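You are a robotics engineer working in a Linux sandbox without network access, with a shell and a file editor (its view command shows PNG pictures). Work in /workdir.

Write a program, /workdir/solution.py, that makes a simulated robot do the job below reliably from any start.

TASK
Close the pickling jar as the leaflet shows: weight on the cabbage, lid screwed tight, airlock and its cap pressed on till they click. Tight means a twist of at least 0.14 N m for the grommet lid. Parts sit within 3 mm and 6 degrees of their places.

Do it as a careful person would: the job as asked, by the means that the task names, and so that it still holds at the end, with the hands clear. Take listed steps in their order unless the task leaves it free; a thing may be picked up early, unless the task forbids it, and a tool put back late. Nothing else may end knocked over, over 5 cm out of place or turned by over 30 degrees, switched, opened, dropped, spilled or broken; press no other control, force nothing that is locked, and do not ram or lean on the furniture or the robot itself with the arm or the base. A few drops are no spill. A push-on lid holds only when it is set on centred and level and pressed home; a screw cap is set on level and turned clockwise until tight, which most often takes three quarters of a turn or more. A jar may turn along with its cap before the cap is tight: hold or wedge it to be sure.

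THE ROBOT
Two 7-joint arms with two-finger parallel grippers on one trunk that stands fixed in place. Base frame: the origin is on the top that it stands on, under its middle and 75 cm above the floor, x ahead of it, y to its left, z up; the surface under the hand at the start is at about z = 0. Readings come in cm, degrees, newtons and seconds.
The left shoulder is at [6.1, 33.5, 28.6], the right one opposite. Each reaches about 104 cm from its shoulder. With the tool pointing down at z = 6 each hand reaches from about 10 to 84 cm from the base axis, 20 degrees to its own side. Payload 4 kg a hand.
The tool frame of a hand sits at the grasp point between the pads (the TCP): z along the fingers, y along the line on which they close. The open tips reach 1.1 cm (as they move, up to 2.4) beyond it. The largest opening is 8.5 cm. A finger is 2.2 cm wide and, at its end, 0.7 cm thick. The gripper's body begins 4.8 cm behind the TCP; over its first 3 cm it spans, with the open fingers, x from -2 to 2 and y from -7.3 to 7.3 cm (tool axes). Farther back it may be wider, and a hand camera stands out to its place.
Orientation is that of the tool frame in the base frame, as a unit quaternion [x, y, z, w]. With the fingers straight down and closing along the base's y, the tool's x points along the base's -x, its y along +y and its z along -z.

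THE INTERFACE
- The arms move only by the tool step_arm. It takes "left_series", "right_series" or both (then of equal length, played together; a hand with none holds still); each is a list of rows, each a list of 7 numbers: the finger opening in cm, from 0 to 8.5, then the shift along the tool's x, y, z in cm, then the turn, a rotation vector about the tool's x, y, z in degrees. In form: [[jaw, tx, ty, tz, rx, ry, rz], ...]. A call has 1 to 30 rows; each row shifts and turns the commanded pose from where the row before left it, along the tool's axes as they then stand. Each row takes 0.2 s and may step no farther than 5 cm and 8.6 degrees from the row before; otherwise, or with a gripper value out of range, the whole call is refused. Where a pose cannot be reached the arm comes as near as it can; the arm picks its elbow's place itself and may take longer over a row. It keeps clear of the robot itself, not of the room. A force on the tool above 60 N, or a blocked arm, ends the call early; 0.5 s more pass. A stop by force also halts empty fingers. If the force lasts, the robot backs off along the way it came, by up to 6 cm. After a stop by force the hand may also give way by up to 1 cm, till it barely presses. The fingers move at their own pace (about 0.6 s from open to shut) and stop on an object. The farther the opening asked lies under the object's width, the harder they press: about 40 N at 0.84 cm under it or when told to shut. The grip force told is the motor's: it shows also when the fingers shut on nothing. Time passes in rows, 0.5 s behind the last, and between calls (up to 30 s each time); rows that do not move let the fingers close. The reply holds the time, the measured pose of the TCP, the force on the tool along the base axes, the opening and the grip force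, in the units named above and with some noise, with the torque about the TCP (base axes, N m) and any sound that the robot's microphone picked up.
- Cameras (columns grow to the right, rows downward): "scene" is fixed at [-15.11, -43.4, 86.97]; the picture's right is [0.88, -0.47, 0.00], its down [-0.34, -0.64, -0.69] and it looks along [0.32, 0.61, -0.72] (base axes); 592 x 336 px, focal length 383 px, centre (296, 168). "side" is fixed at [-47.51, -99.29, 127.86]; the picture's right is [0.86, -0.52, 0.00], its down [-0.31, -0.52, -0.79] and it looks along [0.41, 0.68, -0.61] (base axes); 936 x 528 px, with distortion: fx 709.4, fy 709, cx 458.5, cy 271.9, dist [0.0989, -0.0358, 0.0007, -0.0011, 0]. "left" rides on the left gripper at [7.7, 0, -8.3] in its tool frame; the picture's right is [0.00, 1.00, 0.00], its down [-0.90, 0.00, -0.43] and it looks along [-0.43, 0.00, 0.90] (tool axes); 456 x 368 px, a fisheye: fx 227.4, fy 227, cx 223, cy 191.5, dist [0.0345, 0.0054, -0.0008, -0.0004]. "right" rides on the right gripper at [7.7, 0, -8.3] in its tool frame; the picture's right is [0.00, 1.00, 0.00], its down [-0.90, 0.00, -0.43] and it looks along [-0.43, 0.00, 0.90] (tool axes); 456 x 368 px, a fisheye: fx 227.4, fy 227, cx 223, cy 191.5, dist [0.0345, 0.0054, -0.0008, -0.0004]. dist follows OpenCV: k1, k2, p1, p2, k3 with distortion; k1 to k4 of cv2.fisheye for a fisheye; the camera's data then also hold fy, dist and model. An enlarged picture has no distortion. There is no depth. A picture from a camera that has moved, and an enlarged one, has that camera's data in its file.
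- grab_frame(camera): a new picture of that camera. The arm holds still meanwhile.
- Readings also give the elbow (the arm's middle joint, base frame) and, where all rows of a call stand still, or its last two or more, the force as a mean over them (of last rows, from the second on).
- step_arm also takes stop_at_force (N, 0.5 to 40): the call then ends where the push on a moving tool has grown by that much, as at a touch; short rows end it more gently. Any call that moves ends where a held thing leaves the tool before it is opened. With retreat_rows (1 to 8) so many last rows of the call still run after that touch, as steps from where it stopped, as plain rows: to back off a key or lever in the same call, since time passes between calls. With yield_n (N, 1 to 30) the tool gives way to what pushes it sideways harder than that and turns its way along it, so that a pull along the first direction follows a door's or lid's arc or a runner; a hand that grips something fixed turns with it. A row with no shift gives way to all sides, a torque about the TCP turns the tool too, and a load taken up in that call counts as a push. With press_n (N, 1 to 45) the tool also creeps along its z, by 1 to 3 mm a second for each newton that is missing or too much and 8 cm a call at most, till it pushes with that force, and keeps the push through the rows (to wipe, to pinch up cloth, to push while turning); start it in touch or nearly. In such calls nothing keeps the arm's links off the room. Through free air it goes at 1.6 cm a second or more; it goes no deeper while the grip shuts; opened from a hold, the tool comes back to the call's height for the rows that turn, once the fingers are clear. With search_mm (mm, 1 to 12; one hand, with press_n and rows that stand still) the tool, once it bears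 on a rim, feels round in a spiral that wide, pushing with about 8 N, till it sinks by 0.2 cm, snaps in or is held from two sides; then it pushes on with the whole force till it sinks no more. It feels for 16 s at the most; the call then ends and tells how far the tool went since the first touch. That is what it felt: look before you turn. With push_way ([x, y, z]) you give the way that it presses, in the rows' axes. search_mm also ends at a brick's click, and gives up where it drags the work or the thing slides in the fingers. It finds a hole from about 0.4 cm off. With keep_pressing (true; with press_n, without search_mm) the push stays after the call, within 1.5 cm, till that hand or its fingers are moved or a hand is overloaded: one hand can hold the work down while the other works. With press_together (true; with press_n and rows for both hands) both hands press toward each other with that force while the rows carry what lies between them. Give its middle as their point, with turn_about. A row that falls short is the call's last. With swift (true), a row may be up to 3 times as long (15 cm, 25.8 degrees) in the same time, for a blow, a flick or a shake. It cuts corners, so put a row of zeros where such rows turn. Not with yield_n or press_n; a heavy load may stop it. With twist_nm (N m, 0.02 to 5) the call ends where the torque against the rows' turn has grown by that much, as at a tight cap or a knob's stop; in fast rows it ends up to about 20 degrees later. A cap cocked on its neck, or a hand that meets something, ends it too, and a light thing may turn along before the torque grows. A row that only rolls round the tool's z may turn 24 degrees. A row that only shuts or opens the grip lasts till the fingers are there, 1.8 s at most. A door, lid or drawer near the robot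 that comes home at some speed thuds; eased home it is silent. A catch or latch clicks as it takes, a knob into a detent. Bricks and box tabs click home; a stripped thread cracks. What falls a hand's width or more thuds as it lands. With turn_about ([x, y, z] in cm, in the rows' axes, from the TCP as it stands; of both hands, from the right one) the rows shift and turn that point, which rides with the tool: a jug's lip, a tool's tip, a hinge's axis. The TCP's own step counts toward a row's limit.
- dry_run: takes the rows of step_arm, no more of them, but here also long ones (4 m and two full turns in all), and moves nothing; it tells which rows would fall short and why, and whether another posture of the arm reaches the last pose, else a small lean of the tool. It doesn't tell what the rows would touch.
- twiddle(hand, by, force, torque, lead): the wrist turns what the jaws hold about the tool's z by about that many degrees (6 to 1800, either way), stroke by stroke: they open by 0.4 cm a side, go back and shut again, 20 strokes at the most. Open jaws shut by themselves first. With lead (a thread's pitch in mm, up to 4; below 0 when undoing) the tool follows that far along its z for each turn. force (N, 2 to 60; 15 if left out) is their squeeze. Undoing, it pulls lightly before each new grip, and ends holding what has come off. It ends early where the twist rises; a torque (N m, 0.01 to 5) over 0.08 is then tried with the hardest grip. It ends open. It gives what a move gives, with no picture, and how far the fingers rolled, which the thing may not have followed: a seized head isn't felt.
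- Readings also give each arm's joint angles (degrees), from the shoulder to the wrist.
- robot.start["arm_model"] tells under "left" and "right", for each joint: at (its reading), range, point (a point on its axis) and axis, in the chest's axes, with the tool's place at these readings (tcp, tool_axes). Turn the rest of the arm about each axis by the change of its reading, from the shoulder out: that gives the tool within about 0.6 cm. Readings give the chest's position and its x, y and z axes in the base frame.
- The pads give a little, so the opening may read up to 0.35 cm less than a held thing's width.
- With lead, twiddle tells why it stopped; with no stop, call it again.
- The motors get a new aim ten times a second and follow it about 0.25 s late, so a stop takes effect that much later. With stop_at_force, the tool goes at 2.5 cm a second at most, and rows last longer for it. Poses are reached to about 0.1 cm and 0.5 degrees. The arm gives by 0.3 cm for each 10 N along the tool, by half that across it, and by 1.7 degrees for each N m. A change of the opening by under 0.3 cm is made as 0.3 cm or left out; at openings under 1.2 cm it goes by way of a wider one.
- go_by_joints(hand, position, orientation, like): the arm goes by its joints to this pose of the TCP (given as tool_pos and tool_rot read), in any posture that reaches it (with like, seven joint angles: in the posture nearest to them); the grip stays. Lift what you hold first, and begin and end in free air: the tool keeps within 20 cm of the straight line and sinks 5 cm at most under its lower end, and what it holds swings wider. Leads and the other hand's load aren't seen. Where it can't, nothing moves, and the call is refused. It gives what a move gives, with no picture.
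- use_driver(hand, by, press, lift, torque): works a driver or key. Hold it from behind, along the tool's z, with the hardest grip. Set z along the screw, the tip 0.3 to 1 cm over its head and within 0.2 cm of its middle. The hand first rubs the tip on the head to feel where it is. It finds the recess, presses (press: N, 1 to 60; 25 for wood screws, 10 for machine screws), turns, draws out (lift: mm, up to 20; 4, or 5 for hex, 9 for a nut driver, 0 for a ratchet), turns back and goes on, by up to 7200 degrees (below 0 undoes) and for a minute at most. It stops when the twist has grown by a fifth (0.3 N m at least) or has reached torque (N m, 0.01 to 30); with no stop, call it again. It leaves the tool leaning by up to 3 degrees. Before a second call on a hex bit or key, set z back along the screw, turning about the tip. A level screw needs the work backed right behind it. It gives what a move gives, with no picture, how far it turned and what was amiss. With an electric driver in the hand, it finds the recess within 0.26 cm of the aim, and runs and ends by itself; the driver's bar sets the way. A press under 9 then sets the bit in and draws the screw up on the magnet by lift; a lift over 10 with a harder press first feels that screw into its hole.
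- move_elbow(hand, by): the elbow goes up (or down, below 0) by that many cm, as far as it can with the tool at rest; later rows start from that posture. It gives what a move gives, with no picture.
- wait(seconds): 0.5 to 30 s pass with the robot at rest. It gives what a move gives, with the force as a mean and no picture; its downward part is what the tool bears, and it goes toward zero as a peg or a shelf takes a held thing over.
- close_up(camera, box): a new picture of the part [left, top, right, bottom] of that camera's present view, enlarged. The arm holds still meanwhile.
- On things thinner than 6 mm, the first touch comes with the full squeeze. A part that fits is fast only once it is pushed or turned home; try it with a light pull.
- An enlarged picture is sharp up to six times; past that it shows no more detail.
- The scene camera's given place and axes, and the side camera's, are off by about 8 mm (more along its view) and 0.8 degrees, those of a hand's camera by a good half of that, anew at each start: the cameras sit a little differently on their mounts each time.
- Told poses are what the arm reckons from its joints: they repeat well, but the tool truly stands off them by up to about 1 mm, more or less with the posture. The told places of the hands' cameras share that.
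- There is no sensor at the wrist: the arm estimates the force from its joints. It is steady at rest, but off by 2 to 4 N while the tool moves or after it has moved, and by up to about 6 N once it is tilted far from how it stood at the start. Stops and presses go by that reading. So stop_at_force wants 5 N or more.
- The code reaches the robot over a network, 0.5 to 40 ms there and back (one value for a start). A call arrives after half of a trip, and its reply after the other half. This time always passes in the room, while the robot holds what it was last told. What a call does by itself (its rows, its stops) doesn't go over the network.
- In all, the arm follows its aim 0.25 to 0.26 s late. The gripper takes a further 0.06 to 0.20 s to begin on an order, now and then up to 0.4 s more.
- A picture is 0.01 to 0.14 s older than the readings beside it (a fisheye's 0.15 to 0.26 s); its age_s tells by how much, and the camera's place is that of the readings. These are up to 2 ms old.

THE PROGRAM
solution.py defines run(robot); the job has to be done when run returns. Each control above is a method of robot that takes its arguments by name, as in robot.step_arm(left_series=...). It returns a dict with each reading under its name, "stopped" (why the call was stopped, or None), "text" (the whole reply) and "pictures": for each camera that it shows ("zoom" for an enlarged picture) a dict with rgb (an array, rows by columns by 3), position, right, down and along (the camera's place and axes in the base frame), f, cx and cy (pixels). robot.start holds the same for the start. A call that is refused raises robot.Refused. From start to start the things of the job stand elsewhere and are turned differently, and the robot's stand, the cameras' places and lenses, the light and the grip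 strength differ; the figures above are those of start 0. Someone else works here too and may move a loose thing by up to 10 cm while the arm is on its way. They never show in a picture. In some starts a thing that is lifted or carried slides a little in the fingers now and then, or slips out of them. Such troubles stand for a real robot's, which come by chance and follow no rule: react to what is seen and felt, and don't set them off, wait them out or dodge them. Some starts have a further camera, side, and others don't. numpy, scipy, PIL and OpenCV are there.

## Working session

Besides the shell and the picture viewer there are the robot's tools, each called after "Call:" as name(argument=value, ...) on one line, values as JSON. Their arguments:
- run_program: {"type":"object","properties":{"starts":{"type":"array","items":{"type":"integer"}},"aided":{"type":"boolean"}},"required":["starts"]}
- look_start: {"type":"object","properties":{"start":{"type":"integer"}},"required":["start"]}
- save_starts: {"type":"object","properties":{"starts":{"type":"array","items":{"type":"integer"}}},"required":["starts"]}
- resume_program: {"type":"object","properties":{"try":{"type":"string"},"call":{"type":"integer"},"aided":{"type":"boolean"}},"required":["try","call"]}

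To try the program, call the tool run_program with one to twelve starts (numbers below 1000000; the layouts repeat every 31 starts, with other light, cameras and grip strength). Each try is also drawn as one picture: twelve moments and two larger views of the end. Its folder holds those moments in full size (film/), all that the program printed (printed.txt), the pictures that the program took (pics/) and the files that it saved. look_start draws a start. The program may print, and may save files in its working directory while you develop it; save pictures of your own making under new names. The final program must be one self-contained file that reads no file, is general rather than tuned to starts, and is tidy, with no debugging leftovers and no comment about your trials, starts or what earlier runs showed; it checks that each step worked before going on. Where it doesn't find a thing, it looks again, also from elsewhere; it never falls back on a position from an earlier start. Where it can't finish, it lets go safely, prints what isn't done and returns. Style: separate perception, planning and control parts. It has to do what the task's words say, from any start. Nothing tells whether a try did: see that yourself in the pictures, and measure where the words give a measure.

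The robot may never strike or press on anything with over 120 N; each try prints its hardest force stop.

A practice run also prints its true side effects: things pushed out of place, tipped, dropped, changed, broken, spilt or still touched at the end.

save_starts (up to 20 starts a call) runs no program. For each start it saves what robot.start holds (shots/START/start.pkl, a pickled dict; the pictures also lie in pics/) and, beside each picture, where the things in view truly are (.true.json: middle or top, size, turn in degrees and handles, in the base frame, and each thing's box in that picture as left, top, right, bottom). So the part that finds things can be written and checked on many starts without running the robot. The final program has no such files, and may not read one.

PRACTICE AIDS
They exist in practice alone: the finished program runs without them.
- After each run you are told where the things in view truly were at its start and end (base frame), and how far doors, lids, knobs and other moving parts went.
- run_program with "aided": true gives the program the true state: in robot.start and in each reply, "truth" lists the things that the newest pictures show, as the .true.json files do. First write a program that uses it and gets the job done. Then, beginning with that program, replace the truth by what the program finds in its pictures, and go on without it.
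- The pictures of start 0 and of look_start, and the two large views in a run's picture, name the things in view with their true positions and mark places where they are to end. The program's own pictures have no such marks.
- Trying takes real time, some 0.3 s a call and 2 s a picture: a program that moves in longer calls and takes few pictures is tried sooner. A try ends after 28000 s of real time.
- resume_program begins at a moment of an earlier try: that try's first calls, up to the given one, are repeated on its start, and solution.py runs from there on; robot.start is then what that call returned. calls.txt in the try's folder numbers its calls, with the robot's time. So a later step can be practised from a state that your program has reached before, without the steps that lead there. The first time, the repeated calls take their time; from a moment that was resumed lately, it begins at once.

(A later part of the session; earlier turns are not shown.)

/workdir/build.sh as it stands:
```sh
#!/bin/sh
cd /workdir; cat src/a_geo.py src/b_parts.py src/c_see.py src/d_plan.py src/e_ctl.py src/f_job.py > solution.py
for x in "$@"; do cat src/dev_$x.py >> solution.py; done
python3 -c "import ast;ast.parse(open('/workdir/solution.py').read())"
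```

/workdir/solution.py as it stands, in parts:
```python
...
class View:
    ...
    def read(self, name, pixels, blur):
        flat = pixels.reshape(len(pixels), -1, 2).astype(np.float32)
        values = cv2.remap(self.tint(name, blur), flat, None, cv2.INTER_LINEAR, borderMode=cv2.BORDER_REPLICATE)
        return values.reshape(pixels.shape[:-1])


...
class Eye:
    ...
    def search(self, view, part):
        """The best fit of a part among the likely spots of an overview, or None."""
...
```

```bash
cd /workdir && sed -n 301,540p src/d_plan.py; cat src/e_ctl.py
```

```text
            goal = start.shifted(length * unit(shift))
            poses = [start, goal, *arm.climb(goal, rise)]
            if self.bench.clearance(placed_balls(filled_in(poses, 1.5)[1:], balls)) > 0.7 and self.arm_keeps_clear(arm, poses):
                return goal
        return None

    def crossings(self, route, start, width, load):
        """Ways on straight lines from a pose to the first one of a route, the lowest first."""
        ends = [(pose, lowest_point(pose, width, load)) for pose in (start, route.poses[0])]
        for level in np.arange(max(height for _, height in ends), TRAVEL_HEIGHT + 4, 4.0):
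            up, down = ([pose, *route.arm.climb(pose, level - height)] for pose, height in ends)
            across = filled_in([up[-1], down[-1]])
            if (self.bench.clearance(placed_balls(across, body_balls(width, load))) > 1.0
                    and self.arm_keeps_clear(route.arm, up + down[::-1] + route.poses[1:])):
                yield up[1:] + down[::-1]

    def by_carry(self, joints, routes):
        """Routes with the carry to them from a posture counted in, the cheapest first.

        A short carry is better than a long one, and one over the board better than one beside it.
        """
        def carry(route):
            track = np.array([route.arm.forward(posture)[0].origin for posture in np.linspace(joints, route.joints, 9)])
            beside = np.clip(np.abs(self.bench.board.inner(track[1:] / 2 + track[:-1] / 2)[:, :2]) - BOARD_HALF, 0, 15)
            return norm(np.diff(track, axis=0)) @ (1 + norm(beside) / 8) / 35

        return sorted((replace(route, cost=route.cost + carry(route)) for route in routes), key=lambda route: route.cost)

    def deliveries(self, arm, load):
        """Routes that bring a held part straight down onto its seat, or as near as it may be let go."""
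        part = load.part
        seat = self.bench.places[JAR].raised(part.seat)
        unseen = is_hidden(CAMERA.origin, part.skin(load.place), load.width).mean()
        poor_view = 6 * max(0, unseen - 0.5) + max(0, angle(CAMERA.axes[:, 2], -load.place.axis) - 50) / 20

        def check(azimuth):
            pose = load.pose_for(seat, azimuth)
            for drop in np.arange(0, part.drop + 0.01, 0.15):
                if self.bench.clearance(placed_balls([pose.shifted(drop * UP)], body_balls(load.width + 1))) > 0:
                    poses = [pose.shifted(height * UP) for height in (part.entry + 1.5, drop)]
                    route = self.route(arm, poses, load.width + 1, wanted=1.5)
                    return route and replace(route, cost=route.cost + drop)
            return None

        return [route for _, route in self.cheapest([(poor_view, 140 * i) for i in range(18)], check, 8)]

    def set_downs(self, arm, load, count=1, below=None):
        """Routes that put a held part down on a free spot of the board: upright, lying, or at worst as it hangs.

        With below, only rests with less than that tilt will do.
        """
        part, bench = load.part, self.bench
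        rests = [(0, UP)] * (0 in part.rests)
        if 90 in part.rests + part.tumbles and (below or 180) > 90:
            rests += [(1 if 90 in part.rests else 3, axis) for axis in (LEFT, -LEFT, -AHEAD, AHEAD)]
        if below is None:
            hanging = tool_axes(0, 0) @ load.place.axis
            rests.append((8 + angle(hanging, UP) / 20, hanging))
        options = []
        for across, along in itertools.product((-7, -2, 3, 8), range(-20, 21, 5)):
            spot = bench.board.outer((across, along, BOARD_TOP))
            cramp = self.cramp(part, spot)
            for cost, axis in rests if cramp < 3.5 else []:
                place = part.resting(spot, axis)
                poses = [load.pose_for(place, azimuth) for azimuth in range(0, 360, 30)]
                options += [(cost + cramp + (angle(pose.axes[:, 2], -UP) / 40) ** 2, pose) for pose in poses]
        found = self.cheapest(options, lambda pose: self.route(arm, [pose.shifted(3 * UP), pose], load.width + 2, load), count)
        return [route for _, route in found]

    def meetings(self, arm, load, count=1, giving=True):
        """Routes to the spot where the lid goes from hand to hand, with its knob toward the hand that takes it."""
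        place = Place(np.array(MEETING), LEFT * np.sign(arm.shoulder[1]) * (-1 if giving else 1))
        options = []
        for azimuth in range(0, 360, 30):
            pose = load.pose_for(place, azimuth)
            before = pose.shifted(-10 * pose.axes[:, 2])
            options.append((0, [before.turned(align(pose.axes[:, 2], -UP), before.origin), before, pose]))
        return [route for _, route in self.cheapest(options, lambda way: self.route(arm, way, load.width + 2, load), count)]

    def pickups(self, arms, part, holds, skews, onward, count=3):
        """Ways to take a part from which onward(arm, load) finds a route: (grasp, route) pairs."""
        place, known = self.bench.places[part], {}

        def check(option):
            arm, grasp, azimuth, slanting = option
            key, pose = (arm, grasp.hold, grasp.tilt), grasp.pose(place, azimuth)
            start = pose.shifted(6 * (-pose.axes[:, 2] if slanting else UP))
            if known.get(key) == [] or grasp.bite < 0.65 or not arm.reaches(pose) or not self.fits_round(grasp, start, pose):
                return None
            route = self.route(arm, [start, pose], grasp.opening, grasp.load())
            if route and key not in known:
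                known[key] = onward(arm, grasp.load())
            if not (route and known[key]):
                return None
            return replace(route, cost=route.cost + self.by_carry(route.joints, known[key])[0].cost)

        options = []
        tilts = (0, 5, 10, 15, 20, 27, 35, 45, 55, 65, 73, 81, 90, 99, 107, 115, 125, 135, 150, 165, 180)
        for tilt, azimuth in itertools.product({*tilts, *(-tilt for tilt in tilts)}, range(0, 360, 10)):
            axes = tool_axes(azimuth, tilt, place.axis)
            lean, roll = angle(axes[:, 2], -UP), abs(angle(axes[:, 1], UP) - 90)
            if lean < 60 and roll < 35:
                for hold, skew, (arm, extra) in itertools.product(holds, skews, arms):
                    cost = extra + hold.cost + roll / 12 + (lean / 35) ** 2 + abs(tilt) / 30 + abs(skew) / 10
                    options += [(cost + 0.3 * slanting, (arm, Grasp(part, hold, tilt, skew), azimuth, slanting))
                                for slanting in range(1 + (lean > 8))]
        return [(option[1], route) for option, route in self.cheapest(options, check, count)]

    def to_the_jar(self, arms, part):
        """Ways to take a part so that it can be put in its place."""
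        return self.pickups(arms, part, part.holds, (0,), self.deliveries)

    def into_the_open(self, arms, part):
        """Ways to take a part that lies badly, only to put it down turned over or with more room."""
        tilt, holds = self.bench.places[part].tilt, part.rough_holds or part.holds
        skews = (0, 15, -15, 28, -28, 40, -40) if 90 in part.rests and abs(tilt - 90) < 30 else (0,)
        tumbled = tilt > max(part.rests) + 35
        if tumbled and part is LID:
            return self.pickups(arms, part, LID_SKIRT, skews, self.meetings)
        return (tumbled and self.pickups(arms, part, holds, skews, partial(self.set_downs, below=tilt - 30))
                or self.pickups(arms, part, holds, skews, self.set_downs))

    def rakes(self, arms, part):
        """Ways to draw a part that cannot be taken toward more room with a fingertip: (opening, route) pairs."""
        place = self.bench.places[part]
        middle, skin, floor = part.middle(place), part.skin(place), self.bench.floor(part.middle(place))
        rest = Planner(self.bench.without(part))

        def check(option):
            arm, width, touching, way, length = option
            hand = body_balls(width)[:, :3]
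            starts = (touching.shifted(-back * way) for back in np.arange(0.5, 7, 0.4))
            start = next((pose for pose in starts if part.distance(place, pose.outer(hand)).min() > 0.4), None)
            for above in [] if start is None else [start.shifted(3 * UP), start.shifted(2 * UP - 5 * start.axes[:, 2])]:
                poses = [above, start, *(pose.shifted((length + 0.4) * way) for pose in (start, above))]
                route = self.route(arm, poses[:2], width) and rest.route(arm, poses, width)
                if route:
                    return route
            return None

        moves, options = [], []
        for way, length in itertools.product(map(heading, range(0, 360, 15)), (3, 6)):
            swept = np.vstack([skin + step * way for step in range(1, length + 1)])
            free = rest.bench.clearance(np.column_stack([swept, np.zeros(len(swept))]), None, False) > 0.3
            gain = self.cramp(part, middle) - self.cramp(part, middle + length * way)
            if free and gain > 0.3 and self.bench.floor_distance(swept).min() > -0.2:
                moves.append((2 * abs(np.sin(2 * np.radians(angle(way, place.axis)))) - 2 * gain, way, length))
        for (arm, extra), azimuth, tilt, finger, lift in itertools.product(arms, range(0, 360, 15), range(-50, 51, 10), (0, 1, -1), (0.1, 1.0)):
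            axes, width = tool_axes(azimuth, tilt), OPEN * abs(finger)
            pose = Pose(middle - axes @ (0, finger * OPEN / 2, tip_reach(width)), axes)
            pose = pose.shifted((floor + lift - lowest_point(pose, width, None)) * UP)
            if arm.reaches(pose) and rest.bench.clearance(placed_balls([pose], body_balls(width))) > 0:
                options += [(cost + extra + lift + (tilt / 35) ** 2, (arm, width, pose, way, length)) for cost, way, length in moves]
        return [(option[1], route) for option, route in self.cheapest(options, check, 3)]

    def cramp(self, part, spot):
        """How awkward a spot is for a part: near other things, or close under a shoulder."""
        room = self.bench.clearance(np.array([[*spot[:2], 3.0, part.extent]]), part, False)
        return max(0, 9 - room) / 2 + max(0, 30 - np.hypot(spot[0] - 6, abs(spot[1]) - 33)) / 8

    def fits_round(self, grasp, start, pose):
        """Whether the open fingers get round the part, and close, without meeting anything."""
        closed = placed_balls([pose], body_balls(grasp.hold.width))
        return (self.bench.clearance(closed, grasp.part) > 0
                and self.bench.clearance(placed_balls(start.steps_to(pose, 1.0, 15.0)[2:], body_balls(grasp.opening))) > 0)

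    def viewpoint(self, arm, part, choices, width, load=None, distance=22.0, then=()):
        """A route from a pose in which the hand's camera sees a part clearly, on through further poses.

        choices lists (cost, tool axes).
        """
        place = self.bench.places[part]
        skin, middle = part.skin(place), place.at(part.height * 0.6)
        others = [(other, there) for other, there in self.bench.places.items() if norm((there.foot - place.foot)[:2]) > 2]

        def check(pose):
            rays = unit(CAMERA.inner(pose.inner(skin)))
            if (np.any(np.abs(rays[:, :2]) > (0.8, 0.7))
                    or is_hidden(CAMERA.origin, pose.inner(skin), width, load).mean() > 0.03
                    or self.bench.clearance(placed_balls([pose], body_balls(width, load))) < 1.2):
                return None
            poses = [pose, *over(pose, then[0])] if then else [pose]
            route = self.route(arm, poses, width, load, 1.0 if then else 3.0, then[1:])
            if route is None:
                return None
            eye = pose.outer(CAMERA.origin)
            rays = (eye + (skin - eye) * np.linspace(0.2, 0.95, 24)[:, None, None]).reshape(-1, 3)
            gaps = np.min([self.bench.fixture_distance(rays), *(other.distance(there, rays) for other, there in others)], axis=0)
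            blocked = (gaps < 0).reshape(24, -1).any(axis=0).mean()
            return replace(route, poses=poses + list(then[1:]), cost=route.cost + 10 * blocked) if blocked < 0.4 else None

        in_cup = part is BELL and place.foot[2] > JAR.height
        options, best_slant = [], 36 if part is JAR else 0 if in_cup else 18
        for (cost, axes), upward, sideways, extra in itertools.product(choices, (0, 9, 18, 27), (0, -20, 20, -36, 36), (0, 6, 12, 20)):
            way = axes @ CAMERA.axes @ turn(upward * AHEAD) @ turn(sideways * LEFT) @ UP
            slant = angle(way, -UP)
            if slant < 62 and (part is not CAP or abs(way @ place.axis) > 0.5):     # its ends tell which way up it is
                pose = Pose(middle - (distance + extra) * way - axes @ CAMERA.origin, axes)
                options.append((cost + extra / 6 + abs(sideways) / 30 + ((slant - best_slant) / 18) ** 2, pose))
        found = self.cheapest(options, check)
        return found[0][1] if found else None

    def from_above(self, arms, part, hold, sweeps=(0,), tilts=(0, 5, 10, 20, 30), azimuths=range(0, 360, 30)):
        """Ways to meet a part on the jar from above and turn clockwise by a sweep: (grasp, route) pairs."""
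        place = self.bench.places[part]

        def check(option):
            arm, grasp, azimuth = option
            poses = [grasp.pose(place, azimuth - turned) for turned in range(0, grasp.sweep + 1, 15)]
            return self.route(arm, [poses[0].shifted(3.5 * UP), *poses], grasp.opening, wanted=2.0)

        options = [(extra + abs(tilt) / 4 + (max(sweeps) - sweep) / 40, (arm, Grasp(part, hold, tilt, sweep=sweep), azimuth))
                   for arm, extra in arms for tilt in {*tilts, *(-tilt for tilt in tilts)}
                   for sweep in sweeps for azimuth in azimuths]
        return [(option[1], route) for option, route in self.cheapest(options, check, 3)]

    def regrips(self, arms, part, offset):
        """Ways to take a part by its knob where it lies off centre in its place.

        The pads lie along the weight's offset and close along the bell's; only their corners fit into the cup.
        """
        azimuths = np.degrees(np.arctan2(offset[1], offset[0])) + np.array([0, 180, 15, -15, 165, -165])
        if part is WEIGHT:
            return self.from_above(arms, part, part.knob, azimuths=azimuths)
        return Planner(self.bench.without(CUP)).from_above(arms, part, part.knob, tilts=(45,), azimuths=azimuths + 90)

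    def swing_is_clear(self, arm, goal, width, load):
        """Whether hand and load stay clear while the joints go evenly to a posture."""
        poses = [arm.forward(joints)[0] for joints in np.linspace(arm.joints, goal, 25)]
        if self.bench.board is None:
            return all(lowest_point(pose, width, load) > TRAVEL_HEIGHT + 4 for pose in poses)
        return self.bench.clearance(placed_balls(poses, body_balls(width, load))) > 0.5

# ======================================================================================
# Control
# ======================================================================================

class Trouble(Exception):
    """A step did not go as it should."""


class Hand:
    """Moves one arm and its gripper, and reads what they feel."""

    def __init__(self, robot, side, planner):
        self.robot, self.side, self.planner = robot, side, planner
        self.arm = Arm(robot.start, side)
        self.eye = Eye(robot, self, planner.bench)
        self.reply = robot.start
        self.jaw = OPEN
        self.load = None
        self.tries = 0          # how often the load has been brought to the jar in this grip
        self.settled = True
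        self.parked = False
        self.pushing = False
        self.clicked = False
        self.way_out = None

    def reading(self, name):
        return np.array(self.reply[f"{self.side}_{name}"], float)

    @property
    def pose(self):
        return Pose(self.reading("tool_pos"), Rotation.from_quat(self.reading("tool_rot")).as_matrix())

    @property
    def width(self):
        return float(self.reading("gripper_width"))

    @property
    def load_place(self):
        return self.load.place.carried_by(self.pose)

    def call(self, control, **arguments):
        """Use one of the robot's controls, and note what was heard and whether the load is still there."""
        self.reply, self.settled = control(**arguments), False
        self.arm.joints = self.reading("joint angles")
        sounds = " ".join(line for line in self.reply["text"].splitlines() if line.startswith("heard"))
        self.clicked |= "snap" in sounds or "click" in sounds
        if self.load and self.width < self.load.width - 0.45:
            part, self.load = self.load.part, None
            raise Trouble(f"the {part.name} is no longer in the fingers")
        return not self.reply["stopped"]

    def rest(self):
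        """Let the arm settle, unless it has done so since it last moved."""
        if not self.settled:
            self.call(self.robot.wait, seconds=0.5)
            self.settled = True

    def run_rows(self, rows, **options):
        """Play rows; True if they ran to their end."""
        return all(self.call(self.robot.step_arm, **{f"{self.side}_series": rows[first:first + 30]}, **options)
                   for first in range(0, len(rows), 30))

    def rows(self, goals, length=4.0, degrees=8.0):
        rows, pose = [], self.pose
        for goal in goals:
            for step in pose.steps_to(goal, length, degrees):
                shift, roll = pose.inner(step.origin), turn_vector(pose.axes.T @ step.axes)
                rows.append([self.jaw, *map(float, shift), *map(float, roll)])
                pose = step
        return rows

    def still(self, count):
        return [[self.jaw, 0, 0, 0, 0, 0, 0]] * count

    def can_follow(self, goals):
        answer = self.robot.dry_run(**{f"{self.side}_series": self.rows(goals, 100.0, 30.0)[:30]})
        return not answer.get(f"{self.side} hand would fall short")

    def move(self, *goals, length=3.0):
        """Go through poses in free air."""
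        if not self.run_rows(self.rows(goals, length)) or norm(self.pose.origin - goals[-1].origin) > 0.6:
            self.rest()
            raise Trouble(f"the {self.side} hand did not get where it was sent")

    def feel(self, goal, length, force=6.0):
        """Go slowly toward a pose; True if something was met on the way."""
        for _ in range(4):
            before = self.pose.origin
            if self.run_rows(self.rows([goal], length), stop_at_force=force):
                return norm(self.pose.origin - goal.origin) > 0.5
            if norm(self.pose.origin - before) < 0.15:
                break
        return True

    def set_jaw(self, width):
        if abs(width - self.jaw) > 0.01:
            self.jaw = float(width)
            self.run_rows(self.still(2))

    def grip(self, grasp):
        """Close on a part; the opening tells whether it is there."""
        load = grasp.load()
        self.set_jaw(max(load.width - 1.0, 0))
        if not load.width - 0.4 < self.width < grasp.span + 0.4:
            self.release(2.0)
            raise Trouble(f"the fingers did not close on the {load.part.name}")
        self.load, self.tries = load, 0

    def press(self, force, rows, **options):
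        """Push straight down with a force while the rows play."""
        self.pushing = True
        return self.run_rows(rows, press_n=force, push_way=(-UP @ self.pose.axes).tolist(), **options)

    def ease(self):
        """Take the push off, so that the hand does not sink when it lets go."""
        if self.pushing:
            self.press(3, self.still(12))
            self.pushing = False

    def release(self, clearance):
        self.ease()
        width, self.load = self.width, None
        self.set_jaw(min(width + clearance, OPEN))

    def twist(self, pivot, degrees, force, **options):
        """Turn clockwise about the upright through a point while pressing down; True if it ran to its end."""
        turns = np.linspace(0, -degrees, 1 + int(np.ceil(degrees / 5)))[1:]
        rows = self.rows([self.pose.turned(turn(step * UP), pivot) for step in turns])
        return self.press(force, rows + self.still(2 if degrees < 10 else 0), **options)

    def back_out(self):
        """Take any push off, and go back the way the hand came in."""
        self.ease()
        way_out, self.way_out = self.way_out, None
        if way_out:
            self.run_rows(self.rows([way_out], 1.5))

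    def rise(self, height=TRAVEL_HEIGHT):
        self.back_out()
        for _ in range(2):
            missing = height - lowest_point(self.pose, self.width, self.load)
            if missing < 0.7 or self.run_rows(self.rows(self.arm.climb(self.pose, missing))):
                break

    def carry_in(self):
        """Lift a load just clear, and keep it low while it leaves the rim of the board."""
        for lifted in (self.pose.steps_to(self.way_out, 2.5, 8.0)[0], self.way_out):
            self.move(lifted)
            goal = self.planner.way_in(self.arm, self.pose, self.width, self.load)
            if goal:
                self.way_out = None
                return self.move(goal)

    def can_swing(self, joints):
        return self.planner.swing_is_clear(self.arm, joints, self.width, self.load)

    def swing(self, joints, splits=2):
        """Go by the joints to a posture in free air, in shorter legs if the robot refuses a long one."""
        self.parked = False
        pose, halfway = self.arm.forward(joints)[0], (self.arm.joints + joints) / 2
        try:
            return self.call(self.robot.go_by_joints, hand=self.side, position=pose.origin.tolist(),
                             orientation=Rotation.from_matrix(pose.axes).as_quat().tolist(), like=joints.tolist())
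        except self.robot.Refused:
            return splits > 0 and self.can_swing(joints) and self.swing(halfway, splits - 1) and self.swing(joints, splits - 1)

    def go_high(self, position):
        followed = self.arm.follow([Pose(np.array(position, float), tool_axes(0, 0))])
        return followed is not None and self.swing(followed[1][0])

    def go_home(self):
        return self.go_high((32, 0.7 * self.arm.shoulder[1], 45))

    def park(self):
        """Stand by, high up and to the arm's own side."""
        if not self.parked:
            spot = (22, 2 * self.arm.shoulder[1], 50)
            self.rise(TRAVEL_HEIGHT + 8)
            self.parked = self.go_high(spot) or (self.go_home() and self.go_high(spot))

    def enter(self, route):
        """Travel to the first pose of a route; False if the arm cannot get there or cannot follow it.

        A load goes low and on straight lines where that is possible.
        """
        self.back_out()
        crossings = self.planner.crossings(route, self.pose, self.width, self.load) if self.load else []
        way = next((poses for poses in crossings if self.can_follow(poses + route.poses[1:])), None)
        if way is None:
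            self.rise()
            way = route.lead
            arrived = self.can_swing(route.joints) and self.swing(route.joints) or self.go_home() and self.swing(route.joints)
            if not (arrived and self.can_follow(way + route.poses[1:])):
                return False
        self.move(*way)
        return True
```

```bash
cd /workdir && sed -n 1,310p src/f_job.py
```

```text
# ======================================================================================
# The job
# ======================================================================================

ATTEMPTS = 12
TRIES_PER_GRIP = 2
SLIDE = 1.0             # a part that has shifted farther in the fingers is put down and gripped anew
AWKWARD = 10.3          # from this cost on, a part is first moved into the open
CALIBRATION_VIEWS = ((-135, 0, 20), (-45, -20, 34), (45, 0, 20), (135, 15, 30), (90, -35, 20), (0, -15, 24), (-90, 10, 26))
LOOKOUTS = ((3, 0), (3, 20), (3, -20), (-3, 32), (-3, -32), (12, 10), (12, -10), (-9, 12), (-9, -12))   # over the board
LID_PRESS = 20          # keeps the jar from turning along with its lid
OFF_CENTRE = (0.18, 0.22, 0.25)     # how far a loose part may lie beside the middle, at each look
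TIGHT = 0.3             # the twist that counts as tight, with room for the error of the reading


class Job:
    """The leaflet's steps, each of them checked and tried again where it fails."""

    def __init__(self, robot):
        self.robot = robot
        self.bench = Bench()
        self.places = self.bench.places
        self.planner = Planner(self.bench)
        self.right, self.left = (Hand(robot, side, self.planner) for side in ("right", "left"))
        self.hands = {hand.arm: hand for hand in (self.right, self.left)}
        self.arms = [(self.right.arm, 0.0), (self.left.arm, 1.5)]
        self.seated = set()     # parts that stand in their places on the jar
        self.clicked = set()
        self.witness = None     # the hand that last saw where the lid stands on the jar

    # ---- looking ----

    def other(self, hand):
        return self.left if hand is self.right else self.right

    def claim(self, hand):
        """Give a hand the room over the bench."""
        self.other(hand).park()

    def hover(self, hand, x, y):
        """An overview from high above a spot."""
        self.claim(hand)
        hand.rise(TRAVEL_HEIGHT + 4)
        if not (hand.go_high((x, y, 42)) or hand.go_home() and hand.go_high((x, y, 42))):
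            raise Trouble("the hand cannot get above the bench")
        return hand.eye.overview()

    def find_board(self):
        found = []
        for y in (-17, -45, 10, -31, -3):
            view = self.hover(self.right, 29, y)
            found.append((*find_board(view), view))
            if found[-1][0] > 0.85:
                break
        score, self.bench.board, view = max(found, key=lambda entry: entry[0])
        if score < 0.55:
            raise Trouble("the board is not to be seen")
        return view

    def forget(self, part):
        self.places.pop(part, None)
        self.seated.discard(part)
        self.clicked.discard(part)

    def note(self, part, fit):
        """Take a measurement in, and judge by it whether the part is seated."""
        if part is not JAR and JAR in self.places and part.sits(fit.place, self.places[JAR]):
            self.seated.add(part)
        else:
            self.forget(part)
        self.places[part] = fit.place

    def survey(self, parts, spots=LOOKOUTS):
        """Look for parts on the bench from one spot after the other; returns those that were not found."""
        for part in parts:
            self.forget(part)
        for across, along in spots:
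            if parts:
                x, y, _ = self.bench.board.outer((across, along, 0))
                view = self.hover(self.right, x, min(y, 12))
                for part in parts:
                    fit = self.right.eye.search(view, part)
                    if fit:
                        self.note(part, fit)
                parts = [part for part in parts if part not in self.places]
        return parts

    def find_all(self, parts, spots=LOOKOUTS):
        missing = self.survey(parts, spots)
        if missing:
            raise Trouble("not to be seen: " + ", ".join(part.name for part in missing))

    def find_on_jar(self, part):
        """Look for a part on the jar; True if the views from two sides agree on it."""
        fits, seat = [], self.places[JAR].raised(part.seat)
        self.places[part] = seat
        try:
            for azimuths in ((45, 90, 135), (225, 270, 315)):
                self.inspect(self.right, part, azimuths)
                fits.append(self.right.eye.on_jar(part, seat))
        finally:
            self.forget(part)
        if all(fit.shows(part) for fit in fits) and norm(fits[0].place.foot - fits[1].place.foot) < 0.8:
            self.note(part, max(fits, key=lambda fit: fit.score))
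        return part in self.places

    def approach(self, hand, part, choices, distance=22.0):
        """Bring the camera to where it sees a part well; False if there is no such place."""
        route = self.planner.viewpoint(hand.arm, part, choices, hand.width, hand.load, distance)
        return route is not None and hand.enter(route)

    def inspect(self, hand, part, azimuths=range(0, 360, 45)):
        """Look at a part from any handy side."""
        self.claim(hand)
        choices = [(abs(tilt) / 15, tool_axes(azimuth, tilt)) for azimuth in azimuths for tilt in (0, -20, 20)]
        if not (self.approach(hand, part, choices) or self.approach(hand, part, choices, 32.0)):
            raise Trouble(f"there is no view of the {part.name}")

    def sight(self, hand, part):
        """Measure a part anew from where the hand is; if it is gone, look round for it."""
        old = self.places[part]
        if part is LID and part in self.seated:
            return self.sight_lid(hand)
        if part.middle(old)[2] > self.places[JAR].at(WEIGHT.seat)[2]:
            fit = hand.eye.on_jar(part, old)
        else:
            fit = hand.eye.resting(part, part.middle(old), 1.5)
            fit = fit if fit.shows(part) else hand.eye.search(hand.eye.overview(), part)
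        if not (fit and fit.shows(part)):
            self.forget(part)
            raise Trouble(f"the {part.name} is not where it was")
        self.note(part, fit)
        if part is JAR:
            self.shift_jar(fit.place.foot)

    def measure_jar(self, hand):
        self.inspect(hand, JAR)
        self.sight(hand, JAR)

    def sight_lid(self, hand):
        """Measure where the jar stands by the lid on it."""
        fit = hand.eye.near(LID, self.places[LID], 0.05)
        if not fit.shows(LID):
            fit = hand.eye.near(LID, self.places[LID], 0.05, reach=11.0)
        if not fit.shows(LID):
            raise Trouble("the lid on the jar is not to be seen")
        self.witness = hand
        self.shift_jar(fit.place.foot)

    def confirm_jar(self, hand):
        """See, past a load that hangs over it, that the jar is still there."""
        expected = self.places[self.landmark]
        fit = hand.eye.near(self.landmark, expected, 0.05, reach=0.5)
        if fit.view and (fit.quality < 0.4 or norm(fit.place.foot - expected.foot) > 0.5):
            raise Trouble("the jar is not where it was seen")
        if fit.sure and self.landmark is LID:
            self.shift_jar(fit.place.foot)

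    @property
    def landmark(self):
        """The part that shows best where the jar stands."""
        return LID if LID in self.seated else JAR

    def shift_jar(self, spot):
        for part in (JAR, *self.seated):
            self.places[part] = Place(np.array([*spot[:2], self.places[part].foot[2]]), UP)

    def sight_load(self, hand):
        """Measure the part in the fingers; returns how far it has shifted."""
        load, fit = hand.load, hand.eye.held()
        place = fit.place.seen_from(hand.pose)
        shift = norm(place.foot - load.place.foot)
        if fit.quality < (0.55 if shift > SLIDE else 0.82):     # a part that has swung far shows less clearly
            return 0.0
        hand.load = replace(load, place=place)
        return shift

    def calibrate(self, hand):
        """Learn how a hand's camera sits, from views of the lid from several sides."""
        mount, sightings, misses = hand.eye.mount, [], np.ones(1)
        place = self.places[LID]
        height, slack = LID.middle(place)[2], 0.2
        if place.tilt < 3 and LID not in self.seated:
            height, slack = self.bench.floor(place.foot) + LID.height / 2, 0.02
        facing = np.degrees(np.arctan2(*(hand.arm.shoulder - place.foot)[1::-1]))
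        for azimuth, tilt, distance in CALIBRATION_VIEWS:
            choices = [(abs(a) / 40 + abs(b) / 15, tool_axes(facing + azimuth + a, tilt + b))
                       for a in (0, 30, -30, 60, -60) for b in (0, 15, -15)]
            if self.approach(hand, LID, choices, distance):
                fit = hand.eye.near(LID, place, 3, 0.7 if place.tilt < 3 else 5)
                if not fit.shows(LID):
                    break
                sightings.append((fit.view.told, fit.view.camera.inner(LID.middle(fit.place))))
                if len(sightings) >= 5:
                    misses = mount.calibrate(sightings, height, slack)
                    if misses.max() < 0.06:
                        break
        mount.known = misses.max() < 0.4
        if not mount.known:
            mount.error = np.zeros(6)
            self.sight(hand, LID)
            raise Trouble(f"the views of the {hand.side} camera do not agree")

    def ready(self, hand):
        """Give a hand the bench, and let it see for itself where the jar stands."""
        self.claim(hand)
        if not hand.eye.mount.known:
            self.calibrate(hand)
        if LID in self.seated and hand is not self.witness:
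            self.inspect(hand, LID)
            self.sight_lid(hand)

    def prepare(self):
        """Find the board and the parts, and measure them with a camera whose seat is known."""
        view = self.find_board()
        self.find_all(PARTS)
        self.ready(self.right)
        self.bench.board = find_board(view)[1]
        self.find_all(PARTS)
        self.measure_jar(self.right)

    # ---- taking and bringing ----

    def come_by(self, route, part):
        """Go to the first pose of a route, with a last look at a part on the way; False if the arm cannot."""
        hand, old = self.hands[route.arm], self.places[part]
        choices = [(0, route.poses[0].axes)]
        viewing = self.planner.viewpoint(hand.arm, part, choices, hand.width, hand.load, 19.0, route.poses)
        on_the_way = viewing is not None and hand.enter(viewing)
        if not on_the_way:
            if hand.load and hand.tries == 1 and hand is self.witness:   # no detour with a load for a second look
                return hand.enter(route)
            self.inspect(hand, part)
        self.sight(hand, part)
        new = self.places[part]
        shift = norm(part.middle(new) - part.middle(old))
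        if shift > (0.6 if part is self.landmark else 0.3) or angle(new.axis, old.axis) > (4 if new.tilt < 150 else 10):
            if part is JAR:
                self.measure_jar(hand)
            raise Trouble(f"the {part.name} is not quite where it was seen")
        if part is JAR:     # the earlier view, from above, was the sharper one
            self.shift_jar(old.foot)
        if on_the_way:
            hand.move(*viewing.poses[1:3])
        return on_the_way or hand.enter(route)

    def reached(self, ways):
        """Come near a part with the fingers open, by one way after the other that the arm can follow.

        Gives the hand, the grasp and the pose at which to close the fingers.
        """
        for grasp, route in ways:
            hand, part = self.hands[route.arm], grasp.part
            self.ready(hand)
            hand.rise()
            hand.set_jaw(grasp.opening)
            old = self.places[part]
            if self.come_by(route, self.landmark if part in self.seated else part):
                new, middle = self.places[part], part.middle(old)
                start, pose = (pose.turned(align(old.axis, new.axis), middle).shifted(part.middle(new) - middle)
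                               for pose in route.poses[:2])
                hand.move(start)
                hand.way_out = start
                yield hand, grasp, pose

    def take(self, ways):
        """Pick a part up; returns the hand, or None if the arms can follow none of the ways."""
        for hand, grasp, pose in self.reached(ways):
            if hand.feel(pose, 0.5):
                raise Trouble(f"the fingers met something on the way to the {grasp.part.name}")
            hand.grip(grasp)
            self.forget(grasp.part)
            hand.carry_in()
            return hand
        return None

    def hand_over(self, giver):
        """Pass a lid that lay upside down to the other hand, which takes it by the knob; returns that hand."""
        taker, grasp = self.other(giver), Grasp(LID, LID.holds[0], 0)
        taker.set_jaw(OPEN)
        give, take = (next((route for route in self.planner.meetings(hand.arm, load, 4, hand is giver) if hand.enter(route)), None)
                      for hand, load in ((giver, giver.load), (taker, grasp.load())))
        if give is None or take is None:
            raise Trouble("the hands cannot meet")
        giver.move(*give.poses[1:])
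        taker.move(take.poses[1])
        giver.way_out, taker.way_out = give.poses[1], take.poses[1]
        taker.feel(take.poses[2], 0.5)
        taker.grip(grasp)
        giver.release(1.5)
        for hand, route in ((giver, give), (taker, take)):
            hand.back_out()
            hand.move(route.poses[0])
        giver.park()
        return taker

    def put_down(self, hand):
        """Set the held part on a free spot of the board."""
        part = hand.load.part
        if part is LID and hand.load.place.axis[2] > 0:
            hand = self.hand_over(hand)
        route = next((route for route in self.planner.set_downs(hand.arm, hand.load, 3) if hand.enter(route)), None)
        if route is None:
            raise Trouble(f"there is no room to put the {part.name} down")
        hand.way_out, pose = route.poses
        hand.feel(pose.shifted(-0.3 * UP), 0.15)
        self.places[part] = hand.load_place
        hand.release(1.5)
        self.inspect(hand, part)
```

```bash
cd /workdir && sed -n 311,600p src/f_job.py
```

```text
        self.sight(hand, part)

    def move_into_the_open(self, part):
        """Take a part in any way and lay it where it is easy to see and to grip; False if no hand gets at it."""
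        hand = self.take(self.planner.into_the_open(self.arms, part))
        if hand:
            self.put_down(hand)
        return hand is not None

    def rake(self, part):
        """Draw a part out of a tight corner with a fingertip."""
        for opening, route in self.planner.rakes(self.arms, part):
            hand = self.hands[route.arm]
            self.ready(hand)
            hand.rise()
            hand.set_jaw(opening)
            if self.come_by(route, part):
                hand.way_out, start, end, _ = route.poses
                if not hand.feel(start, 0.5):
                    hand.feel(end, 0.4)
                    shift = hand.pose.origin - start.origin
                    hand.way_out = hand.way_out.shifted(shift)
                    self.places[part] = Place(self.places[part].foot + shift, self.places[part].axis)
                hand.back_out()
                return True
        return False

    def fetch(self, part):
        """The hand that holds a part so that it can be brought to the jar."""
        for hand in self.hands.values():
            if hand.load and hand.load.part is part and hand.tries < TRIES_PER_GRIP and self.planner.deliveries(hand.arm, hand.load):
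                return hand
            if hand.load:
                self.put_down(hand)
        moved = False
        for _ in range(5):
            direct = self.planner.to_the_jar(self.arms, part)
            if direct and direct[0][1].cost > AWKWARD and not moved and self.move_into_the_open(part):
                moved = True
                continue
            hand = self.take(direct)
            if hand and self.sight_load(hand) < 0.7:
                return hand
            if hand:
                self.put_down(hand)
            elif self.move_into_the_open(part):
                moved = True
            else:
                raked = self.rake(part)
                self.inspect(self.right, part)
                self.sight(self.right, part)
                if not raked:
                    break
        raise Trouble(f"the {part.name} is out of the fingers' reach")

    def bring(self, hand):
        """Carry the held part over the jar and line it up; returns the tool's pose at the end of its way down."""
        part = hand.load.part
        hand.tries += 1
        for route in self.planner.by_carry(hand.arm.joints, self.planner.deliveries(hand.arm, hand.load))[:3]:
            hover, end = (hand.load.place.carried_by(pose).foot[2] - self.places[JAR].foot[2] for pose in route.poses)
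            if not self.come_by(route, self.landmark):
                continue
            for _ in range(3):
                hand.move(hand.load.pose_near(self.places[JAR].raised(hover), route.poses[0]))
                shift = self.sight_load(hand)
                if shift > SLIDE:
                    hand.tries = TRIES_PER_GRIP
                    raise Trouble(f"the {part.name} has slid in the fingers")
                if shift < 0.3:
                    break
            self.confirm_jar(hand)
            hand.way_out = hand.load.pose_near(self.places[JAR].raised(hover), route.poses[0])
            hand.move(hand.way_out.shifted(-1.5 * UP))
            return hand.way_out.shifted((end - hover) * UP)
        raise Trouble(f"the arm cannot bring the {part.name} to the jar")

    def standing_off(self, hand):
        """How far the held part is above its seat."""
        return hand.load_place.foot[2] - self.places[JAR].at(hand.load.part.seat)[2]

    def let_go(self, hand, above=0.0, clearance=1.0):
        part = hand.load.part
        self.seated.add(part)
        self.places[part] = self.places[JAR].raised(part.seat + above)
        hand.release(clearance)
        hand.back_out()

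    def set_on(self, part, highest):
        """Lower a part until it bears on the jar no higher than this above its seat; returns the hand."""
        hand = self.fetch(part)
        pose = self.bring(hand)
        hand.clicked = False
        met = hand.feel(pose.shifted(-0.7 * UP), 0.15)
        if self.standing_off(hand) > highest:
            hand.press(10, hand.still(3), search_mm=1 + 2 * hand.tries)
        if not met or self.standing_off(hand) > highest:
            raise Trouble(f"the {part.name} did not come to sit in its place")
        return hand

    def check(self, hand, part):
        """See that a part sits where it should; if it does not, it counts as loose again."""
        self.inspect(hand, part)
        if part is not LID:
            self.sight(hand, self.landmark)
        fit = hand.eye.on_jar(part, self.places[part])
        if fit.shows(part):
            self.note(part, fit)
        else:
            self.forget(part)
        if part not in self.seated:
            raise Trouble(f"the {part.name} does not sit in its place")
        if part is LID:
            self.witness = hand
            self.shift_jar(fit.place.foot)

    # ---- the steps ----

    def off_centre(self, part):
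        return (part.middle(self.places[part]) - self.places[JAR].foot) * [1, 1, 0]

    def centre(self, part):
        """Take a part by its knob, lift it a little and set it down in the middle; returns the hand."""
        offset = self.off_centre(part)
        self.shift_jar(self.places[JAR].foot)
        for hand, grasp, pose in self.reached(self.planner.regrips(self.arms, part, offset)):
            along = unit(np.cross(pose.axes[:, 1], UP))
            half = along * (offset @ along) / 2     # across that line, the closing fingers centre it
            hand.move(hand.way_out.shifted(half))
            if part is BELL:    # the fingers come down on the cup's rim, and close until they fit into it
                hand.feel(pose.shifted(half - 0.3 * UP), 0.15)
                pose = pose.shifted((hand.pose.origin[2] - 0.35 - pose.origin[2]) * UP)
                hand.set_jaw(grasp.span + 0.5)
            hand.feel(pose.shifted(half), 0.2)
            hand.grip(grasp)
            for shift in (0.3 * UP + half, 0.3 * UP - half, 0.05 * UP - half):
                hand.feel(pose.shifted(shift), 0.2)
            self.let_go(hand, clearance=0.6)
            return hand
        raise Trouble(f"no hand can reach the {part.name} in its place")

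    def lay_in(self, part):
        """Lower a part to its seat, or as near as the fingers can go, let it go and see that it lies in the middle."""
        hand = self.right
        if part not in self.seated:
            hand = self.fetch(part)
            pose = self.bring(hand)
            if hand.feel(pose, 0.3) and hand.pose.origin[2] > pose.origin[2] + 0.6:
                raise Trouble(f"the {part.name} caught on the way in")
            self.let_go(hand)
        for allowed in OFF_CENTRE:
            self.check(hand, part)
            if norm(self.off_centre(part)) < allowed:
                return
            hand = self.centre(part)
        raise Trouble(f"the {part.name} does not stay in the middle")

    def stroke(self, hand, grasp, start):
        """One clockwise turn of the lid; returns the twist that the lid bore at its end."""
        lid = self.places[LID]
        if hand.feel(start, 0.3):
            raise Trouble("the fingers met something on the way to the lid")
        hand.way_out = None
        hand.grip(grasp)
        hand.press(LID_PRESS, hand.still(5))
        if not hand.twist(lid.foot, grasp.sweep - 6, LID_PRESS, twist_nm=0.45):
            hand.twist(lid.foot, 6, LID_PRESS)
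        held = hand.reading("torque")[2]
        turned = angle(hand.pose.axes[:, 1], start.axes[:, 1])
        self.places[LID] = lid.raised(max(-THREAD_PITCH * turned / 360, self.places[JAR].at(LID.seat)[2] - lid.foot[2]))
        hand.release(grasp.opening - grasp.hold.width)
        twist = held - hand.reading("torque")[2]
        if twist < TIGHT:
            start = start.shifted(0.5 * UP)
            hand.move(*(start.turned(turn(-left * UP), lid.foot) for left in np.linspace(turned, 0, 1 + int(np.ceil(turned / 8)))))
        return twist

    def tighten_lid(self):
        for hand, grasp, pose in self.reached(self.planner.from_above(self.arms, LID, LID.holds[0], (150, 90, 45))):
            for _ in range(0, 1000, grasp.sweep):
                if self.stroke(hand, grasp, grasp.load().pose_near(self.places[LID], pose)) >= TIGHT:
                    hand.move(hand.pose.shifted(3.5 * UP))
                    self.places[LID] = self.places[JAR].raised(LID.seat)
                    return self.check(hand, LID)
            raise Trouble("the lid does not get tight")
        raise Trouble("no hand can turn the lid")

    def screw_on(self):
        hand = self.right
        if LID not in self.seated:
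            hand = self.set_on(LID, THREAD_RISE + 0.3)
            self.let_go(hand, THREAD_RISE)
        self.check(hand, LID)
        self.tighten_lid()

    def press_until_click(self, hand, forces):
        height = hand.pose.origin[2]
        for force in forces:
            if not hand.clicked and hand.pose.origin[2] > height - 0.6:
                hand.press(force, hand.still(6))
        return hand.clicked

    def press_home(self, part):
        """Press on a part from above with the fingertips, which bear more than a grip does."""
        for hand, _, pose in self.reached(self.planner.from_above(self.arms, part, part.crown)):
            hand.clicked = False
            if hand.feel(pose.shifted(-0.8 * UP), 0.2) and self.press_until_click(hand, (20, 30, 38, 45, 45)):
                self.clicked.add(part)
            return self.check(hand, part)
        raise Trouble(f"no hand can press on the {part.name}")

    def click_on(self, part):
        """Set a part on and press it home, harder and harder until it clicks."""
        hand = self.right
        if part not in self.seated:
            hand = self.set_on(part, 0.5)
            if self.press_until_click(hand, (12, 18, 24)):
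                self.clicked.add(part)
            self.let_go(hand)
        self.check(hand, part)
        for _ in range(2):
            if part not in self.clicked:
                self.press_home(part)
        if part not in self.clicked:
            self.move_into_the_open(part)
            raise Trouble(f"the {part.name} does not click")

    def withdraw(self):
        """Take the hands up and away from the jar."""
        for hand in self.hands.values():
            if hand.load and hand.load.part in self.seated:
                hand.release(1.0)
            if not hand.parked:
                hand.rise()

    def recover(self):
        """Get the hands clear, and look for what has gone missing."""
        self.withdraw()
        held = [hand.load.part for hand in self.hands.values() if hand.load]
        missing = [part for part in PARTS if part not in self.places and part not in held]
        if missing and self.right.eye.mount.known:
            loose = {part: place for part, place in self.places.items() if part not in (JAR, *self.seated)}
            lost = self.survey([part for part in PARTS if part in missing or part in loose], LOOKOUTS[:1])
            self.places.update((part, loose[part]) for part in lost if part in loose)
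            lost = [part for part in lost if part in missing]
            self.find_all([part for part in lost if JAR in lost or not self.find_on_jar(part)], LOOKOUTS[1:])
            if CAP in missing and CAP not in self.seated and BELL in self.seated:   # it may have hit the bell
                self.lay_in(BELL)

    def attempt(self, step, recover):
        """Try a step until it works, in other ways as the failures add up; False if it never does."""
        for count in range(ATTEMPTS):
            self.planner.variety = max(0, count - 1) * 1.5
            try:
                if count:
                    recover()
                step()
                return True
            except (Trouble, self.robot.Refused) as trouble:
                print(f"Trouble: {trouble}")
        return False

    def leave(self):
        """Put down what is still held, and take the hands away."""
        self.withdraw()
        for hand in self.hands.values():
            if hand.load:
                self.put_down(hand)
                hand.rise()

    def do(self):
        steps = [("find the parts", self.prepare),
                 ("put the weight on the cabbage", partial(self.lay_in, WEIGHT)),
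                 ("screw the lid on tight", self.screw_on),
                 ("press the airlock cup on", partial(self.click_on, CUP)),
                 ("put the float bell in", partial(self.lay_in, BELL)),
                 ("press the vent cap on", partial(self.click_on, CAP))]
        try:
            while steps and self.attempt(steps[0][1], self.recover):
                steps.pop(0)
        finally:
            self.attempt(self.leave, self.withdraw)
            print("Not done: " + "; ".join(name for name, _ in steps) if steps else "The jar is closed.")


def run(robot):
    Job(robot).do()
```

```bash
cd /workdir && ./build.sh && cp -r src src_065 2>/dev/null; python3 - <<'E'
import ast,re,collections
s=open('solution.py').read()
t=ast.parse(s)
words=collections.Counter(re.findall(r'[A-Za-z_]\w*',s))
defs=set()
for n in ast.walk(t):
    if isinstance(n,(ast.FunctionDef,ast.ClassDef)): defs.add(n.name)
    if isinstance(n,ast.Name) and isinstance(n.ctx,ast.Store): defs.add(n.id)
    if isinstance(n,ast.Attribute) and isinstance(n.ctx,ast.Store): defs.add(n.attr)
    if isinstance(n,ast.arg): defs.add(n.arg)
print('once:',[d for d in defs if words[d]<2])
# unused locals
for f in ast.walk(t):
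    if isinstance(f,ast.FunctionDef):
        st={n.id for n in ast.walk(f) if isinstance(n,ast.Name) and isinstance(n.ctx,ast.Store)}|{a.arg for a in f.args.args}
        ld={n.id for n in ast.walk(f) if isinstance(n,ast.Name) and isinstance(n.ctx,ast.Load)}
        u=st-ld-{'_','self'}
        if u: print(f.name,u)
L=s.splitlines()
print(len(L),max(map(len,L)),sum(len(l)>120 for l in L))
for i,l in enumerate(L,1):
    if len(l)>120: print(i,len(l),l.strip()[:60])
print([l for l in L if re.search(r'truth|open\(|pickle|start \d|trial|run \d|debug',l)])
E
```

```text
once: []
find_blobs {'bottom'}
2116 144 27
453 128 spoke = toward * radius / distance + side * np.cross(place.a
528 127 drops[rows] = np.minimum(read("shade", within), read("shade"
672 132 patches = cv2.GaussianBlur(patches - cv2.morphologyEx(patche
701 121 return View(self.robot.close_up(camera=self.hand.side, box=b
711 125 hidden = is_hidden(pose.inner(eye), pose.inner(points), hand
759 121 if all(other is part or other.distance(place, spot[None]) > 
897 130 path.append(path[-1] + np.linalg.pinv(slopes) @ [*(goal.orig
930 124 tall = np.minimum(np.maximum(height - 38, 20 - points[:, 0])
1093 127 if self.bench.clearance(placed_balls(filled_in(poses, 1.5)[1
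1117 121 return sorted((replace(route, cost=route.cost + carry(route)
1157 127 found = self.cheapest(options, lambda pose: self.route(arm, 
1168 124 return [route for _, route in self.cheapest(options, lambda 
1178 125 if known.get(key) == [] or grasp.bite < 0.65 or not arm.reac
1238 144 for (arm, extra), azimuth, tilt, finger, lift in itertools.p
1243 133 options += [(cost + extra + lift + (tilt / 35) ** 2, (arm, w
1255 123 and self.bench.clearance(placed_balls(start.steps_to(pose, 1
1264 122 others = [(other, there) for other, there in self.bench.plac
1278 129 gaps = np.min([self.bench.fixture_distance(rays), *(other.di
1280 122 return replace(route, poses=poses + list(then[1:]), cost=rou
1284 135 for (cost, axes), upward, sideways, extra in itertools.produ
1302 125 options = [(extra + abs(tilt) / 4 + (max(sweeps) - sweep) / 
1488 127 return splits > 0 and self.can_swing(joints) and self.swing(
1515 126 arrived = self.can_swing(route.joints) and self.swing(route.
1529 123 CALIBRATION_VIEWS = ((-135, 0, 20), (-45, -20, 34), (45, 0, 
1801 131 give, take = (next((route for route in self.planner.meetings
1860 133 if hand.load and hand.load.part is part and hand.tries < TRI
2004 131 hand.move(*(start.turned(turn(-left * UP), lid.foot) for lef
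['    def into_the_open(self, arms, part):', '    def move_into_the_open(self, part):', '        hand = self.take(self.planner.into_the_open(self.arms, part))', '            if direct and direct[0][1].cost > AWKWARD and not moved and self.move_into_the_open(part):', '            elif self.move_into_the_open(part):', '            self.move_into_the_open(part)']
```

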